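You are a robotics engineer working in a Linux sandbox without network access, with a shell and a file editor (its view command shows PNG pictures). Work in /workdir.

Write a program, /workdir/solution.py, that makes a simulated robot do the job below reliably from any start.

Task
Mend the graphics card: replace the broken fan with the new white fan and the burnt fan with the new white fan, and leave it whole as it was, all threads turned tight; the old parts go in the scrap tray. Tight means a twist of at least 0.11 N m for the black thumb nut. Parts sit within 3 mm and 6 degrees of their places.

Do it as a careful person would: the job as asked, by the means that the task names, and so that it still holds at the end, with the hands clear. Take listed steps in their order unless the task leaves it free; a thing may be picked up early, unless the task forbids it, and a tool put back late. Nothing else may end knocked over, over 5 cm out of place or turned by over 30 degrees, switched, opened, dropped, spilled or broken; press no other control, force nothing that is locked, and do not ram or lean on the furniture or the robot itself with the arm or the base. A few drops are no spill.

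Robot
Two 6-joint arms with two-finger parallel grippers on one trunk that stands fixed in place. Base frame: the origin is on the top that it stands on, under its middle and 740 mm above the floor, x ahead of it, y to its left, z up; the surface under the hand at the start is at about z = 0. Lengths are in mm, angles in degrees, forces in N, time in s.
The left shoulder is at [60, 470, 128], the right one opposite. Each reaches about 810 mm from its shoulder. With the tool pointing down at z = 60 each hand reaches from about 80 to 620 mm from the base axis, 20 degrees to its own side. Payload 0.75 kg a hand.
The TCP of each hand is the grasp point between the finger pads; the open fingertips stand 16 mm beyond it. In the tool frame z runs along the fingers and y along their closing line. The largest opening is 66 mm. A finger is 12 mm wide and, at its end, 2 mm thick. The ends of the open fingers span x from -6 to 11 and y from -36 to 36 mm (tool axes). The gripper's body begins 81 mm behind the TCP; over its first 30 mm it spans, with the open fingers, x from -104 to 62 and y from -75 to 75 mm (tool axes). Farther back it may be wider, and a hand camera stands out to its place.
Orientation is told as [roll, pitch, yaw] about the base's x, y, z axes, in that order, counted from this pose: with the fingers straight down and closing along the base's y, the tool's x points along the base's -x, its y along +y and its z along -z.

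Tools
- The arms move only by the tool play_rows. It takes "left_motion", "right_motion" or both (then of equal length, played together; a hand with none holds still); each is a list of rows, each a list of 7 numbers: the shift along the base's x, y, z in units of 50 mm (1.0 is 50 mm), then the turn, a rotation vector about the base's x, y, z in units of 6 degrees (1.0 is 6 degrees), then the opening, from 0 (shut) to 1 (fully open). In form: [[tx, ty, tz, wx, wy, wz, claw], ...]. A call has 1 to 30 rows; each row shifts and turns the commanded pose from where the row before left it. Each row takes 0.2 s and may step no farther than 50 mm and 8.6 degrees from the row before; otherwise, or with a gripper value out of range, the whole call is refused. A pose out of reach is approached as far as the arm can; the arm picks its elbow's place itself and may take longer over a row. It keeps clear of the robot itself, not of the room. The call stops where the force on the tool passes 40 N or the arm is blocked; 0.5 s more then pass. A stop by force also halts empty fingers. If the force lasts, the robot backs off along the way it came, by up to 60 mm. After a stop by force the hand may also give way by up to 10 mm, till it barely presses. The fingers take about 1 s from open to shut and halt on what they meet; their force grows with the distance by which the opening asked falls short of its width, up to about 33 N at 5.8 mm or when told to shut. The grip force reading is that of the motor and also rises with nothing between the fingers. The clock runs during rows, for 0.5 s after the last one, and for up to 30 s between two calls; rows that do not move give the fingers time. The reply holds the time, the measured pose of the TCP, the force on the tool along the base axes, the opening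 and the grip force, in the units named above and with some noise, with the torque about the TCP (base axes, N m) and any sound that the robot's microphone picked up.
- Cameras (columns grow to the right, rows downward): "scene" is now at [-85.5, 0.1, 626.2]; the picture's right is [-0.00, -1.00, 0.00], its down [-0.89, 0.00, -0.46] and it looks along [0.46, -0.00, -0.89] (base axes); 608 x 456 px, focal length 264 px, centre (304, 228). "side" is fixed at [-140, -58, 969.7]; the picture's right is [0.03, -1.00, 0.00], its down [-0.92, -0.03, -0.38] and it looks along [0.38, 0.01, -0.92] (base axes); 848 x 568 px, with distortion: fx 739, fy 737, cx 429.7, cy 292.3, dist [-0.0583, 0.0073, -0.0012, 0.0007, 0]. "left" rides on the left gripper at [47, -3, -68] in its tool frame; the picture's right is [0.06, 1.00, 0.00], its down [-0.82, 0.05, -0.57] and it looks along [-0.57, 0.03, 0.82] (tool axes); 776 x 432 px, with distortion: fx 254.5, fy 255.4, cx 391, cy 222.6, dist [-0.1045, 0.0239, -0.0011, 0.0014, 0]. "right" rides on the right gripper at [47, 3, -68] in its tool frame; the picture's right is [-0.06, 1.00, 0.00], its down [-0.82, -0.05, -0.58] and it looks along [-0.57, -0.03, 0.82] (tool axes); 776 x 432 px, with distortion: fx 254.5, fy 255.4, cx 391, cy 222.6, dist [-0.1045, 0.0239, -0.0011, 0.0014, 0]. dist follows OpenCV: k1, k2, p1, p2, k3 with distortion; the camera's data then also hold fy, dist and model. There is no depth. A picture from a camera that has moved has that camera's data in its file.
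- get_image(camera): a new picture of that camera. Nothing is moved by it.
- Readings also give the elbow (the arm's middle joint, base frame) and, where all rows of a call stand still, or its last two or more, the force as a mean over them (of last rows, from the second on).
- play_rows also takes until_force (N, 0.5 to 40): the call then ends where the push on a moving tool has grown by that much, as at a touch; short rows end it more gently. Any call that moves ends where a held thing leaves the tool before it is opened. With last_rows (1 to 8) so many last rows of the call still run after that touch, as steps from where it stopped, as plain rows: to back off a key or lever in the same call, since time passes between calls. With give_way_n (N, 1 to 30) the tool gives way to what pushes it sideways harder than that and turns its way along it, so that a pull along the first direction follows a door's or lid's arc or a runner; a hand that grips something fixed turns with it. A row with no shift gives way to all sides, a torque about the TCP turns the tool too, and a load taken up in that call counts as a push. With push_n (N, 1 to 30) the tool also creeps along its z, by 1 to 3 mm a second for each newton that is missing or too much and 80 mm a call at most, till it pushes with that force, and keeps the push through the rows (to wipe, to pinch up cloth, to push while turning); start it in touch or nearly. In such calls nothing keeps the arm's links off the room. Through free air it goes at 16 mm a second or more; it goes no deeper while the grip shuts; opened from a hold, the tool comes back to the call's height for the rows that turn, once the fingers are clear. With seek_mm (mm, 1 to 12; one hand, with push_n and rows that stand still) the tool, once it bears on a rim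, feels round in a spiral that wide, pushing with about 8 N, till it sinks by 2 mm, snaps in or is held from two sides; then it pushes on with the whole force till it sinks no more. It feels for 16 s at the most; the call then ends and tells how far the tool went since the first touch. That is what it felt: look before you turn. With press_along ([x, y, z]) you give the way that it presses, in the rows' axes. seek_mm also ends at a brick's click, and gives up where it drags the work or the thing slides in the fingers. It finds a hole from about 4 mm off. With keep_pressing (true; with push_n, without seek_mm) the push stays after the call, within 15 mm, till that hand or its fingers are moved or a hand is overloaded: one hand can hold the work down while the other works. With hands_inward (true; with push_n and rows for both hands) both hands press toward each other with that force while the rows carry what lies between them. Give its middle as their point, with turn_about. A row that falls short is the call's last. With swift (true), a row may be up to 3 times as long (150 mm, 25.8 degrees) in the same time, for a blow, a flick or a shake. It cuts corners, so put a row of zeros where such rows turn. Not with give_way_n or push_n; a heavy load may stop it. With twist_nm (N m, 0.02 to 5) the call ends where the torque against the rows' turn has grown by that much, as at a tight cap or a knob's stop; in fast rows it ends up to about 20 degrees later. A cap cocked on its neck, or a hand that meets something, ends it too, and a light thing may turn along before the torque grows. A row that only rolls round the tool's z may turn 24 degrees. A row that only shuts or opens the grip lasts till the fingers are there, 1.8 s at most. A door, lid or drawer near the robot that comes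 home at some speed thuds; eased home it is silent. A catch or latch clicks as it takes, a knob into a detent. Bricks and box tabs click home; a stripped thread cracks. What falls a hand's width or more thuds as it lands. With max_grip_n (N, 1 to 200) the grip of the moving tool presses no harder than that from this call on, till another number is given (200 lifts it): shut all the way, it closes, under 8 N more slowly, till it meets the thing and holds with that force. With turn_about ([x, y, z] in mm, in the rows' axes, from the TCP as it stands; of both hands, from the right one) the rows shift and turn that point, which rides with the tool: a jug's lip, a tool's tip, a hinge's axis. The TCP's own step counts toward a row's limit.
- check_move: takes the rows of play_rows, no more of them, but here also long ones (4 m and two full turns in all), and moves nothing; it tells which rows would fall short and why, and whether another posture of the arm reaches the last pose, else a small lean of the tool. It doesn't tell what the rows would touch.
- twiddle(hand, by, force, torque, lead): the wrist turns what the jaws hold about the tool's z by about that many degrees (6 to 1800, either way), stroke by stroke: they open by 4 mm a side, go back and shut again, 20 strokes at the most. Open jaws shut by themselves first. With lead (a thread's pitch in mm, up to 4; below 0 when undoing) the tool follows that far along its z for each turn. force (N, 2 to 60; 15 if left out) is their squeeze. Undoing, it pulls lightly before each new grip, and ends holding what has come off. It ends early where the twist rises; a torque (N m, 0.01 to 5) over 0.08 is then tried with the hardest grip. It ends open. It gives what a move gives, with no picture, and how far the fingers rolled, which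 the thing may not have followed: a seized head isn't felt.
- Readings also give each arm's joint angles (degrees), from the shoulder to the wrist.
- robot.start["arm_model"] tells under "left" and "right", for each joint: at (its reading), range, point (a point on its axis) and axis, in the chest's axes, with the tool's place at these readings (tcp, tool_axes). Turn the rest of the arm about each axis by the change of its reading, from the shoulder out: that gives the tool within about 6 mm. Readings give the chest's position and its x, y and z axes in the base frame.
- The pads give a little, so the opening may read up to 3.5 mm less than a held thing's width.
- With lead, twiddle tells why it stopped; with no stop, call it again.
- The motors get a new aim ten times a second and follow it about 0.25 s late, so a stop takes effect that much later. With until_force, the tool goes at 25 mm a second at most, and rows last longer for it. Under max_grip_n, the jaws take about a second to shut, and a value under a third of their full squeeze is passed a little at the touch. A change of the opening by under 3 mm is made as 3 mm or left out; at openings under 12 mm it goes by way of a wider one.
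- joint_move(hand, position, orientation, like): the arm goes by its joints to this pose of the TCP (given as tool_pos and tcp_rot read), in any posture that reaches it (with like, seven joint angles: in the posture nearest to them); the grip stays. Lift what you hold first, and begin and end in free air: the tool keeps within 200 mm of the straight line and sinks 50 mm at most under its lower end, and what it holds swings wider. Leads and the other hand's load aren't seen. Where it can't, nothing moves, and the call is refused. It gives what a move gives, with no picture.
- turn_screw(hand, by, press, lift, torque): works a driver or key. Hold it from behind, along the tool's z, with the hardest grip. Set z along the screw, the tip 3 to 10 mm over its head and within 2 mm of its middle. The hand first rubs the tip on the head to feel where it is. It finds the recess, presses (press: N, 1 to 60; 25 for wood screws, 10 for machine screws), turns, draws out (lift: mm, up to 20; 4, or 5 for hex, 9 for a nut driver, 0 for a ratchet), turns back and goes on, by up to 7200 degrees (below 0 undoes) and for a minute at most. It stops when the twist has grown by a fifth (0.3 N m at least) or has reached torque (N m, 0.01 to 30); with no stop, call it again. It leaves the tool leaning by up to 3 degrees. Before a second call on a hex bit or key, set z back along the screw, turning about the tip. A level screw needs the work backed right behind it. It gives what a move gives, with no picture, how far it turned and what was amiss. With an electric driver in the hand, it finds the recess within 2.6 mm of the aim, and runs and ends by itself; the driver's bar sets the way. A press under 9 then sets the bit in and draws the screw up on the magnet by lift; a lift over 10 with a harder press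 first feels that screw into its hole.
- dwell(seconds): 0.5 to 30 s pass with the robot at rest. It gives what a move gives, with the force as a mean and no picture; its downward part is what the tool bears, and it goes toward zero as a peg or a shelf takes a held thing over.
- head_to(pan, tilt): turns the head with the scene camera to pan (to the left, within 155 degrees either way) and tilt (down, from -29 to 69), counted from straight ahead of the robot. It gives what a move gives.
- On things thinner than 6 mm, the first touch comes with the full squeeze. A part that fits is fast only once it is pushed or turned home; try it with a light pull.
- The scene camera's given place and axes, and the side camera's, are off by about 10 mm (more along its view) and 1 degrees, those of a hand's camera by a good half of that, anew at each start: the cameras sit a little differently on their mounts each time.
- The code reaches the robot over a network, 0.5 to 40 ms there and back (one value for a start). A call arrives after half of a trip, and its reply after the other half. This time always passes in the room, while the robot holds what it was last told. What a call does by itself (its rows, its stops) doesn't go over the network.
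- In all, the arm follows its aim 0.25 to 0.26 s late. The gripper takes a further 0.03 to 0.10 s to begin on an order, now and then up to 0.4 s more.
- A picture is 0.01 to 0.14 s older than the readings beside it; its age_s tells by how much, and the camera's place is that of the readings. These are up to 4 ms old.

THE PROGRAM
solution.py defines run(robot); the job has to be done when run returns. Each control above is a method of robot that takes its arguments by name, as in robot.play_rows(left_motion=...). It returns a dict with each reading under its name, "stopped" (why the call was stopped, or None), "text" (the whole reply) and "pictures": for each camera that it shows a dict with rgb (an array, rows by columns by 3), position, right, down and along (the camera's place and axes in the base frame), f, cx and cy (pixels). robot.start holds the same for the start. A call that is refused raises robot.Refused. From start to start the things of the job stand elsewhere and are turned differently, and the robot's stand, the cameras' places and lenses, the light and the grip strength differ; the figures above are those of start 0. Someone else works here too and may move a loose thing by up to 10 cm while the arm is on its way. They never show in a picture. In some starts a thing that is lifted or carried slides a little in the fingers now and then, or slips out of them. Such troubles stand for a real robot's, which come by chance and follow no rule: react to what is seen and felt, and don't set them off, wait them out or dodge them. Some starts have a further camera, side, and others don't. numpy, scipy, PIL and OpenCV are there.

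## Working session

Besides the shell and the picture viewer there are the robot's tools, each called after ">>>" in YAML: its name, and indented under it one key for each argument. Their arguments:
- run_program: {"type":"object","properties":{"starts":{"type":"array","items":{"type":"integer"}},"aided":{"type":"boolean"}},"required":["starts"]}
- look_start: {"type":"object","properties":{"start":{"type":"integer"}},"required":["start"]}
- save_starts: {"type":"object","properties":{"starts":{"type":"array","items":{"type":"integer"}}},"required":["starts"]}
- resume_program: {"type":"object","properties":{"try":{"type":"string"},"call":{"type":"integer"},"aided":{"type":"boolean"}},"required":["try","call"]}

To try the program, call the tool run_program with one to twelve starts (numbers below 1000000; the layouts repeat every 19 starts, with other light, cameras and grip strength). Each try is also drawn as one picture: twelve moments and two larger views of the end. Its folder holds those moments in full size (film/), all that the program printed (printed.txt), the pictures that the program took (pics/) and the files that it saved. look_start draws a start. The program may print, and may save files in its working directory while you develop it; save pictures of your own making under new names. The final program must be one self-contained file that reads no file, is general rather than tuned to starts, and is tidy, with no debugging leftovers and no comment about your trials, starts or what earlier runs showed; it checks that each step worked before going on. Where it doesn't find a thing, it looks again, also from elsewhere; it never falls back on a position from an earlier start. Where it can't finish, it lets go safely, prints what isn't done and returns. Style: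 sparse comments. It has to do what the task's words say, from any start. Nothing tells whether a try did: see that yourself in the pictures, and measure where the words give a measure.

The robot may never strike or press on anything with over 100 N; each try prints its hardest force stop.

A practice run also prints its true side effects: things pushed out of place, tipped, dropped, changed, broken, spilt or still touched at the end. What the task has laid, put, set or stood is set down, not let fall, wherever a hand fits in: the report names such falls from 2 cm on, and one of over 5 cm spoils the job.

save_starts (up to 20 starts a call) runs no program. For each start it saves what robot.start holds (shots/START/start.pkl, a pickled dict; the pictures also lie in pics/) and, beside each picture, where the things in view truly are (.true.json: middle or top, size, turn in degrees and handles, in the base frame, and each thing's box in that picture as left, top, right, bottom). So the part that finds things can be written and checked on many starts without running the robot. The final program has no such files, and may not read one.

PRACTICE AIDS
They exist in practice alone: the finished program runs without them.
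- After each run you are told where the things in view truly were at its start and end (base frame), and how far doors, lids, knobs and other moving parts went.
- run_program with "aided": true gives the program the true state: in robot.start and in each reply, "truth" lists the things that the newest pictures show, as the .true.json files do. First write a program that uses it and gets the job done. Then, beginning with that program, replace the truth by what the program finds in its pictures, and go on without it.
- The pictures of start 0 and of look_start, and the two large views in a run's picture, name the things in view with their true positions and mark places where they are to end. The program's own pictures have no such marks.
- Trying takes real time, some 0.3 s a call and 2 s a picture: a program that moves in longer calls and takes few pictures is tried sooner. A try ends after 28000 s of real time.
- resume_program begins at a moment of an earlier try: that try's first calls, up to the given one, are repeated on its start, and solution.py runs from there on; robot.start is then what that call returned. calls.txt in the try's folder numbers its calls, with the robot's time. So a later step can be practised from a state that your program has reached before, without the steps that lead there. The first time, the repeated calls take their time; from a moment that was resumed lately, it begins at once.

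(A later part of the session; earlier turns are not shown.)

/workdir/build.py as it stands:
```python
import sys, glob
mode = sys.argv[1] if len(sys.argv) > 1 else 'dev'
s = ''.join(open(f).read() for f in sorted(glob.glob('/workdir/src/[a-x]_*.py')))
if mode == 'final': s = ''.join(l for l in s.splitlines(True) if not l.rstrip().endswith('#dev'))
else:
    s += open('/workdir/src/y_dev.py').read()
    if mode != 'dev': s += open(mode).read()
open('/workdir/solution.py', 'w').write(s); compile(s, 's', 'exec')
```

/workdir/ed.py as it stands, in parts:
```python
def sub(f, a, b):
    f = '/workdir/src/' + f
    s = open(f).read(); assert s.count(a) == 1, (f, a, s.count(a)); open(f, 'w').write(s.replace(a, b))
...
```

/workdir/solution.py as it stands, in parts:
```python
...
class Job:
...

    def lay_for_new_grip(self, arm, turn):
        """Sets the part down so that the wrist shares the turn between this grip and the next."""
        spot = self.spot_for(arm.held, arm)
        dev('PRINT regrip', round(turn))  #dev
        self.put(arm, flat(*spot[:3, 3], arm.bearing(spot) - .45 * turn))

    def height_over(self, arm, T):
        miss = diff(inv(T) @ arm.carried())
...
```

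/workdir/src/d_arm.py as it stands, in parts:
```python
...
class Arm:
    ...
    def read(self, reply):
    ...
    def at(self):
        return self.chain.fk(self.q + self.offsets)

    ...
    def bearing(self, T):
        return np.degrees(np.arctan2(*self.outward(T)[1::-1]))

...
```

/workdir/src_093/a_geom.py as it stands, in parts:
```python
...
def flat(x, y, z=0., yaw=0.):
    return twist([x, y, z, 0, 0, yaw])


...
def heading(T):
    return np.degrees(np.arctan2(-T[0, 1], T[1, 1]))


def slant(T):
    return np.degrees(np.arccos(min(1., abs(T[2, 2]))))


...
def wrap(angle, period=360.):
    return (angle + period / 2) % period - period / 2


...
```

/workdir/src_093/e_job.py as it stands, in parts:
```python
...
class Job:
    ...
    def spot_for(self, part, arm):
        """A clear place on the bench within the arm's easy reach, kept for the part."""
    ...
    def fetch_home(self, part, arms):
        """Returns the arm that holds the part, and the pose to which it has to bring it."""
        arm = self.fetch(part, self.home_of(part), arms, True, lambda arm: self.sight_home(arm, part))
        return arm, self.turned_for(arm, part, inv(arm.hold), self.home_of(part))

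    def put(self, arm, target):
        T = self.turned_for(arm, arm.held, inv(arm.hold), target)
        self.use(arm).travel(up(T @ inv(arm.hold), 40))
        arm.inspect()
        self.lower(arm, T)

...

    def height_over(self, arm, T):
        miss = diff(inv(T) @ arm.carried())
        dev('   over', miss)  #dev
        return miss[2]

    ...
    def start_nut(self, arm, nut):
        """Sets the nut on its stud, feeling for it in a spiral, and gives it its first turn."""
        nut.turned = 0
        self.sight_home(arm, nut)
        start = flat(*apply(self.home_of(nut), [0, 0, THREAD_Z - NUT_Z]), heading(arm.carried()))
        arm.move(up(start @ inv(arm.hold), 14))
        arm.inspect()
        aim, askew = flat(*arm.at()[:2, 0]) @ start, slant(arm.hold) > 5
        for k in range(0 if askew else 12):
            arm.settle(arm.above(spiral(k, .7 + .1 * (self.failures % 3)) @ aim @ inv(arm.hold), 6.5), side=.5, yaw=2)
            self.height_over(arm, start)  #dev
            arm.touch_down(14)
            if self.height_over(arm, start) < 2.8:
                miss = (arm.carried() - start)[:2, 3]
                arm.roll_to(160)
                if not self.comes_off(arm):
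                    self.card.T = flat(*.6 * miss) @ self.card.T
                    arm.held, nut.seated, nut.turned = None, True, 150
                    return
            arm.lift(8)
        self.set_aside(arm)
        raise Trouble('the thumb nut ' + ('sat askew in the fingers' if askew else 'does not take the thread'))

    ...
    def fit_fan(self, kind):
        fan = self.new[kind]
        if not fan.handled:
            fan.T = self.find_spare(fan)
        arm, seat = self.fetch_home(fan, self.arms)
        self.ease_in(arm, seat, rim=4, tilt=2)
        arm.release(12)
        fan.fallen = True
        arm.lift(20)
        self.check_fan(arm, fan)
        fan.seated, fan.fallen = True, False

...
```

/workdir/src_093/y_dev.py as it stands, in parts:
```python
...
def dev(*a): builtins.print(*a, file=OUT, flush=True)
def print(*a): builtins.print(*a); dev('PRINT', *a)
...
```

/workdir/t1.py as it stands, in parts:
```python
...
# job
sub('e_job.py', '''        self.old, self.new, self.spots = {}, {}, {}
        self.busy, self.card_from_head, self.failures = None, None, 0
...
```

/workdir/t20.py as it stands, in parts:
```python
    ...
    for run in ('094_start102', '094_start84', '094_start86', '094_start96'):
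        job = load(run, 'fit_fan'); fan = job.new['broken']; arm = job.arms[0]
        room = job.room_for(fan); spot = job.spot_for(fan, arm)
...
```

View /workdir/v/a.png

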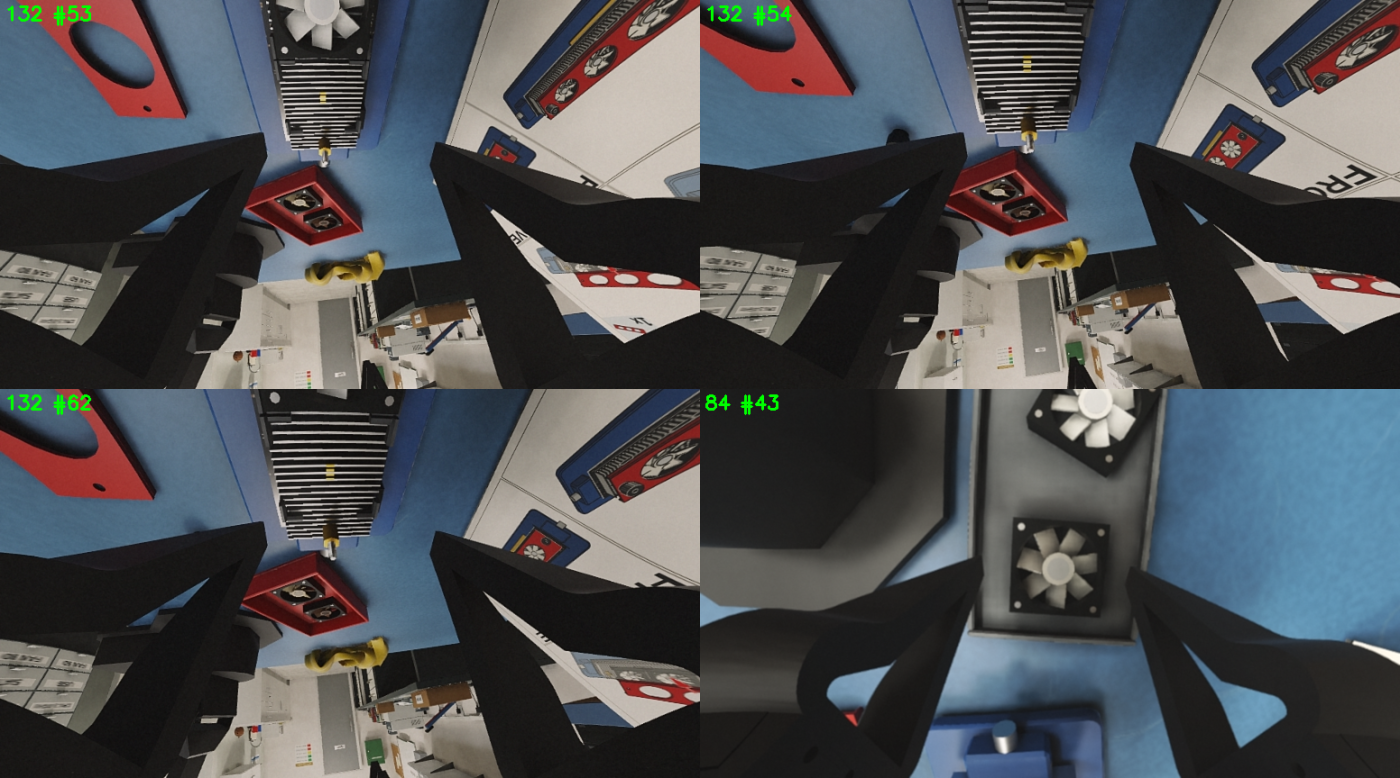

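```bash
cd /workdir && sed -i "s/arm = job.arms\[0\]/arm = job.arms[0]; fan.T = flat(230, 420)/" t20.py && python3 t20.py && echo ok
```

```text
ok
```

View /workdir/v/a.png

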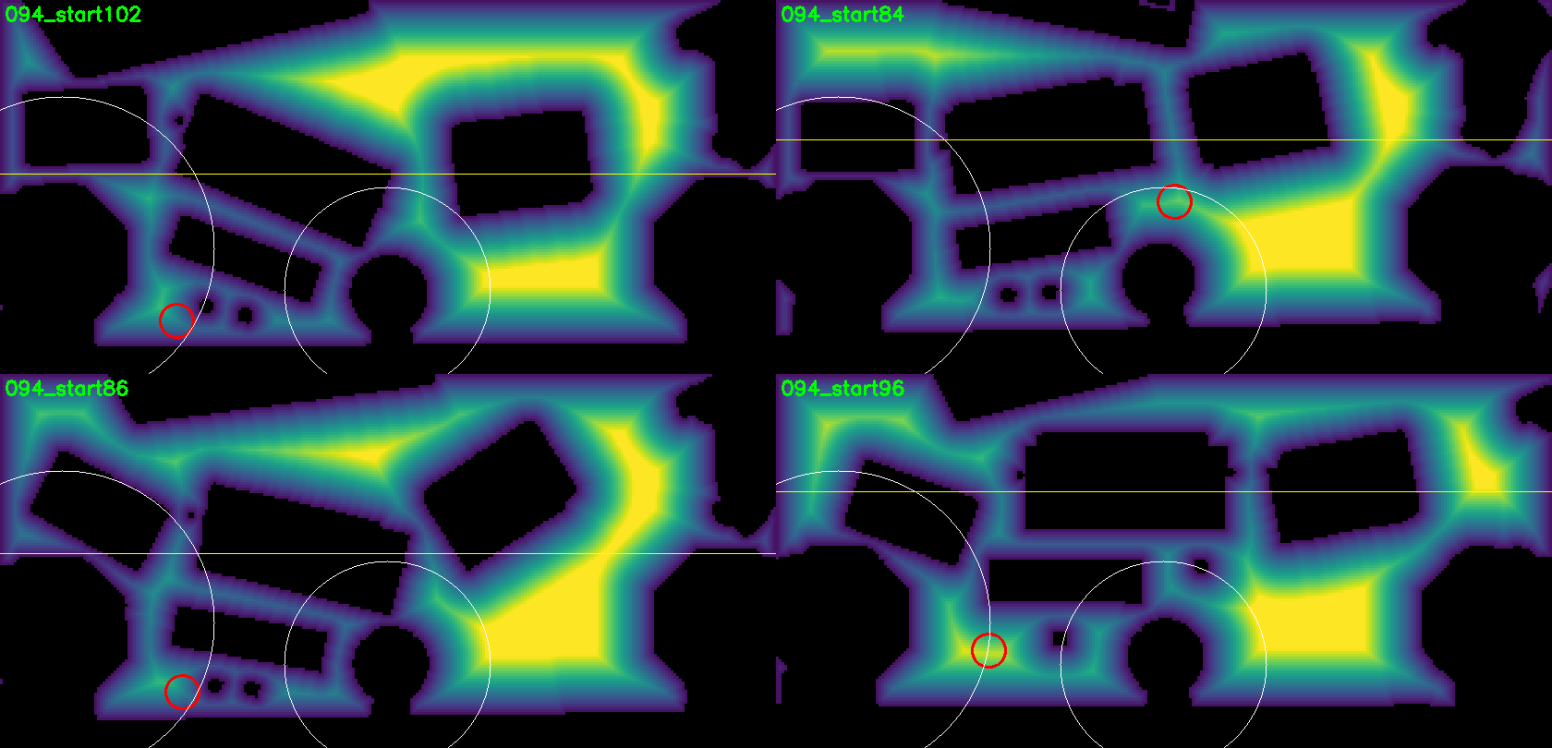

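```bash
cd /workdir && cp src_093/e_job.py src/e_job.py && python3 - <<'E'
exec(open('ed.py').read())
sub('e_job.py', '''        arm, seat = self.fetch_home(fan, self.arms)
''', '''        arm, seat = self.fetch_home(fan, self.arms)
        turned = wrap(heading(seat) - heading(self.card.T))
        if abs(turned) > 45 and self.failures < 3:
            self.lay_for_new_grip(arm, turned)
            arm, seat = self.fetch_home(fan, [arm])
''')
sub('e_job.py', '''    def height_over(self, arm, T):''', '''    def lay_for_new_grip(self, arm, turn):
        """Sets the part down so that the wrist shares the turn between this grip and the next."""
        spot = self.spot_for(arm.held, arm)
        dev('PRINT regrip', round(turn))  #dev
        self.put(arm, flat(*spot[:3, 3], arm.bearing(spot) - .45 * turn))

    def height_over(self, arm, T):''')
sub('e_job.py', "        aim, askew = flat(*arm.at()[:2, 0]) @ start, slant(arm.hold) > 5", "        aim, askew, heights = flat(*arm.at()[:2, 0]) @ start, slant(arm.hold) > 5, []")
sub('e_job.py', "            if self.height_over(arm, start) < 2.8:", "            heights.append(self.height_over(arm, start))\n            if heights[-1] < max(3.3, max(heights) - 3):")
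E
python3 build.py
python3 - <<'E'
import glob, re
for f in sorted(glob.glob('/workdir/runs/09[34]_*/dev.txt') + glob.glob('/workdir/runs/083_*/dev.txt')):
    t = open(f).read(); out = []
    for blk in t.split('STEP put_on_nut')[1:]:
        h = [float(re.findall(r'-?\d+\.?\d*', l)[2]) for l in blk.split('\n') if l.startswith('   over')][1::2]
        out.append(' '.join('%.1f' % x for x in h))
    print(f.split('/')[3], ' | '.join(out))
E
```

```text
083_start132 3.1 3.0 2.9 3.0 3.1 3.0 6.3 3.0 6.5 6.6 2.7 | -0.8
083_start157 1.0 | -0.3
083_start75 5.0 0.7 | 4.5 0.3
083_start80 1.6 | -0.1
083_start82 1.4 | 3.2 3.3 -1.0
083_start83 4.3 0.7 | -0.0
083_start84 -0.1 | -0.5
083_start85 1.0 | 0.1
083_start86 0.2 | 4.5 4.4 0.2
083_start87 5.2 0.7 | 6.6 6.8 6.5 7.1 6.7 3.2 7.2 7.1 2.2
083_start88 2.0 | 0.6
083_start89 1.4 | 0.7
093_start132 1.7 | -0.7
093_start157 1.0 | -0.1
093_start75 0.1 | 1.1
093_start86 0.4 | 0.4
093_start90 2.3 | 0.7
093_start91 1.2 | 0.8
093_start92 0.9 | 0.7
093_start93 0.8 | 1.8
093_start94 -0.8 | 0.8
093_start95 0.2 | 0.3
093_start96 4.7 0.5 | 1.2
093_start97 0.7 | 0.2
094_start102 0.8 | -0.2
094_start105 1.2 | 4.8 4.8 0.6
094_start84 0.3 | -0.6
094_start86 0.8 | -0.3
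094_start88 3.0 2.9 3.0 7.3 3.1 3.1 3.7 3.1 7.1 7.2 3.0 7.0 | 2.4 | 5.3 4.7 5.4 4.5 5.1 5.3 0.9
094_start96 0.5 | 1.4
```

```bash
cd /workdir && cp -r src src_095 && python3 build.py final && wc solution.py && grep -nE "dev|FITS|VERBOSE|open\(|pickle|truth|start [0-9]" solution.py; awk 'length>130{print FILENAME": "FNR": "length}' solution.py; python3 -m pyflakes solution.py 2>&1 | head; python3 - <<'E'
import ast, re, collections
s = open('/workdir/solution.py').read(); t = ast.parse(s)
names = collections.Counter(re.findall(r'[A-Za-z_]\w*', s))
defs = [n.name for n in ast.walk(t) if isinstance(n, (ast.FunctionDef, ast.ClassDef))]
print('unused defs', [d for d in defs if names[d] < 2])
stores = {n.id for n in ast.walk(t) if isinstance(n, ast.Name) and isinstance(n.ctx, ast.Store)}
loads = {n.id for n in ast.walk(t) if isinstance(n, ast.Name) and isinstance(n.ctx, ast.Load)} | {n.attr for n in ast.walk(t) if isinstance(n, ast.Attribute) and isinstance(n.ctx, ast.Load)}
print('unused names', stores - loads)
print('unused attrs', {n.attr for n in ast.walk(t) if isinstance(n, ast.Attribute) and isinstance(n.ctx, ast.Store)} - loads)
for f in ast.walk(t):
    if isinstance(f, ast.FunctionDef):
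        st = {n.id for n in ast.walk(f) if isinstance(n, ast.Name) and isinstance(n.ctx, ast.Store)} | {a.arg for a in f.args.args}
        ld = {n.id for n in ast.walk(f) if isinstance(n, ast.Name) and isinstance(n.ctx, ast.Load)}
        if st - ld - {'_', 'self'}: print(f.name, st - ld - {'_', 'self'})
E
grep -nE '#|"""' solution.py | cut -c1-150 | head -120
```

```text
 1779 10441 82884 solution.py
python3.13: No module named pyflakes
unused defs []
unused names {'_'}
unused attrs set()
trust {'view', 'X'}
1:"""Mends the graphics card: nuts and shroud off, two fans swapped, shroud and nuts on again.
4:"""
31:    """A step did not work out."""
34:# ---------------------------------------------------------------- geometry
100:    """Signed distance from a rectangle."""
104:# ---------------------------------------------------------------- pictures
129:    """Small bright spots with dark all round: the screws in a fan's corners."""
148:        """High where it is dark and colourless; thin highlights are taken out."""
161:        """Colours at points of the frame X, and whether they are in sight."""
181:# Edge points are rows of place, direction and outward normal.
206:    """Outline of a box: its top edges, and its bottom edges on the sides that face the camera."""
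215:    """Offset and slope of the steepest fall of the channel along each normal."""
227:    """Fits the model's pose in the camera, place(x), to the picture from x on; the prior is 0 with covariance P.
230:    """
261:    """Slides and turns a pattern in the frame X; returns its best places as (score, pose in that frame)."""
285:# ---------------------------------------------------------------- the things
288:    """Template: 1 inside a shape and -1 in a band round it."""
302:    """near and far: patterns for a hand's camera and the head's, as (height, radius, evidence, template).
305:    """
333:        """The tool's pose in the thing's frame when it holds the thing."""
340:        """Rounds of guesses at a fallen thing's height and tilt: flat, then propped up; or aloft in the other hand."""
362:        """Overturned, it shows the shaded insides of its walls as grooves."""
373:    """Seen by the four screws in its top or, when overturned, by its outline and struts."""
413:    """Whether the place lies on white paper, such as the leaflet with its pictures of parts."""
424:    """Direction of one of the seven blades, in the fan's frame."""
431:    """A knurled head on a narrower neck. Half overturned, it lies on its side with the head toward x."""
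454:        """Those points of its rims and flanks past which the camera has a free view."""
470:        """Where the top is glossy its outline fades, but the bore stands out."""
474:        """How black it is just inside its outline, against just outside."""
490:    """The card in its clamp, seen by its shroud or, when that is off, by the fans in their seats."""
531:# ---------------------------------------------------------------- the arms
542:    """The hand camera's true pose in the tool's frame, from the fingers in its picture."""
563:    """Corners that keep the way between two poses off the trunk."""
572:    """An arm's kinematics."""
606:    """Moves one arm in true poses.
610:    """
644:    # Reach
657:        """Of the frame's like turns, the one that twists the wrist least."""
662:        """How much too near the gripper's body comes to the arm's own foot or to the trunk, or the forearm to the trunk."""
668:        """The cramp, and how much too far the elbow is folded or the wrist straightened or twisted."""
679:    # Commands
682:        """Makes the commanded pose known again, as it is not at first, after a stop or after falling short."""
690:        """Goes home by the joints, into the usual posture: rows lead out of neither a flipped wrist nor a straight elbow."""
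749:        """Straight lines through free air; the last joint takes its own way so that it stays in range."""
772:        """For turning the hand from down to level and back, where the forearm rolls a long way."""
792:    # Fine moves
795:        """A small step of the joints; a shake of the last one frees the wrist, which then needs no lead."""
806:        """Brings the fingertips to the pose, leaving as many of the sticky joints alone as it can."""
830:        """Joint step that lowers the fingertips straight by 1 mm, with the shoulder and the wrist alone."""
836:        """The pose from which sinking by that much leads to T."""
841:        """Returns the share of the way that the hand went."""
847:        """The way down that one degree of the shoulder makes: a measure for light pushes."""
857:        """The shoulder's aim creeps down, to a light push at most, while the wrist keeps the fingertips over T.
860:        """
882:    # Holding
885:        """Shuts the fingers on a thing; grip is the pose meant for the tool in the thing's frame."""
902:    # Seeing
930:        """Fits the thing and the joints' offsets to the picture; returns merit, pose, offsets and covariance."""
969:        """Finds a thing near its last known place, lying anyhow if it fell; corrects its pose and the joints' offsets."""
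986:        """The tool's height in a thing's frame, by the camera alone."""
992:        """Measures how the held thing sits in the fingers, where it may have slid or swung."""
1010:# ---------------------------------------------------------------- the job
1020:    # Moving about
1048:    # Finding things
1051:        """A picture of the bench from the head, which looks from elsewhere at each turn."""
1063:        """Where things are known to be that could be taken for this one."""
1070:        """Places that look like the thing from afar, the likeliest first."""
1079:        """Places to try for a thing: where it was, what the raised hand and the head make out, then all round."""
1092:        """Takes the hand to a stand, given in the thing's frame, till it sees the thing from there."""
1119:        """Looks at the card along its length, with the place x in the clear part of the picture."""
1131:    # Getting ready
1158:        """Views from several places tell each arm's joint offsets; the hubs' colours tell the bad fans."""
1174:        """How far each point of the bench is from other things and from the places kept for them."""
1181:        """A clear place on the bench within the arm's easy reach, kept for the part."""
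1202:        """The arm nearer to a part's home; in a close case, the one that had the part before."""
1214:    # Picking up and setting down
1217:        """The like turn of the target at which the fingers close across it, with the wrist least twisted."""
1222:        """How many points of the open hand would run into something else."""
1245:        """The cost, the arm and the grip that best suit both the part's place and its target."""
1277:        """Brings the open fingers round a part, along its own vertical."""
1307:        """Shut fingers in one of its holes draw the shroud to where it can be gripped."""
1328:        """The hands meet level above the bench, where the other one takes the part by its top."""
1361:        """A clear place over which the hand can lean both ways."""
1378:        """From above it shows whether the nut lies or stands, and from the side on which end."""
1389:        """Tips a fallen nut onto its neck, a quarter turn at a time."""
1408:        """Lays a fallen part on a clear place, the right way up."""
1428:        """Picks a part up unless it is held already; returns the arm that holds it.
1431:        """
1447:        """Returns the arm that holds the part, and the pose to which it has to bring it."""
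1473:        """Sets the part down so that the wrist shares the turn between this grip and the next."""
1482:        """Lowers a part; where it rests on the rim of its seat it is wiggled, in a widening spiral."""
1495:        """With a tilt, one corner goes in first and guides the rest. Further tries aim a little aside."""
1508:    # The nuts
1521:        """The shut fingers are centred on the nut, which tells where its stud is."""
1541:        """Light pulls, for as long as the nut gives; the camera tells that the card stays behind."""
1577:        """Sets the nut on its stud, feeling for it in a spiral, and gives it its first turn."""
1600:        """Whole strokes at first, then short steps with the twist read after each; the wrist's friction is taken off."""
1628:    # The shroud
1646:    # The fans
1653:        """Whether a fallen fan lies in the tray with no room for the fingers."""
1660:        """As soon as it is clear of the card, the held fan goes on just above the tray's rim."""
1684:        """Of the spares, the one that lies farthest from the card."""
1720:    # The whole job
1736:        """Tries a step till it works; after every other failure a held part is set down for a new grip."""
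```

```bash
cd /workdir && cp solution.py final_b.py
```

```text
(no output)
```

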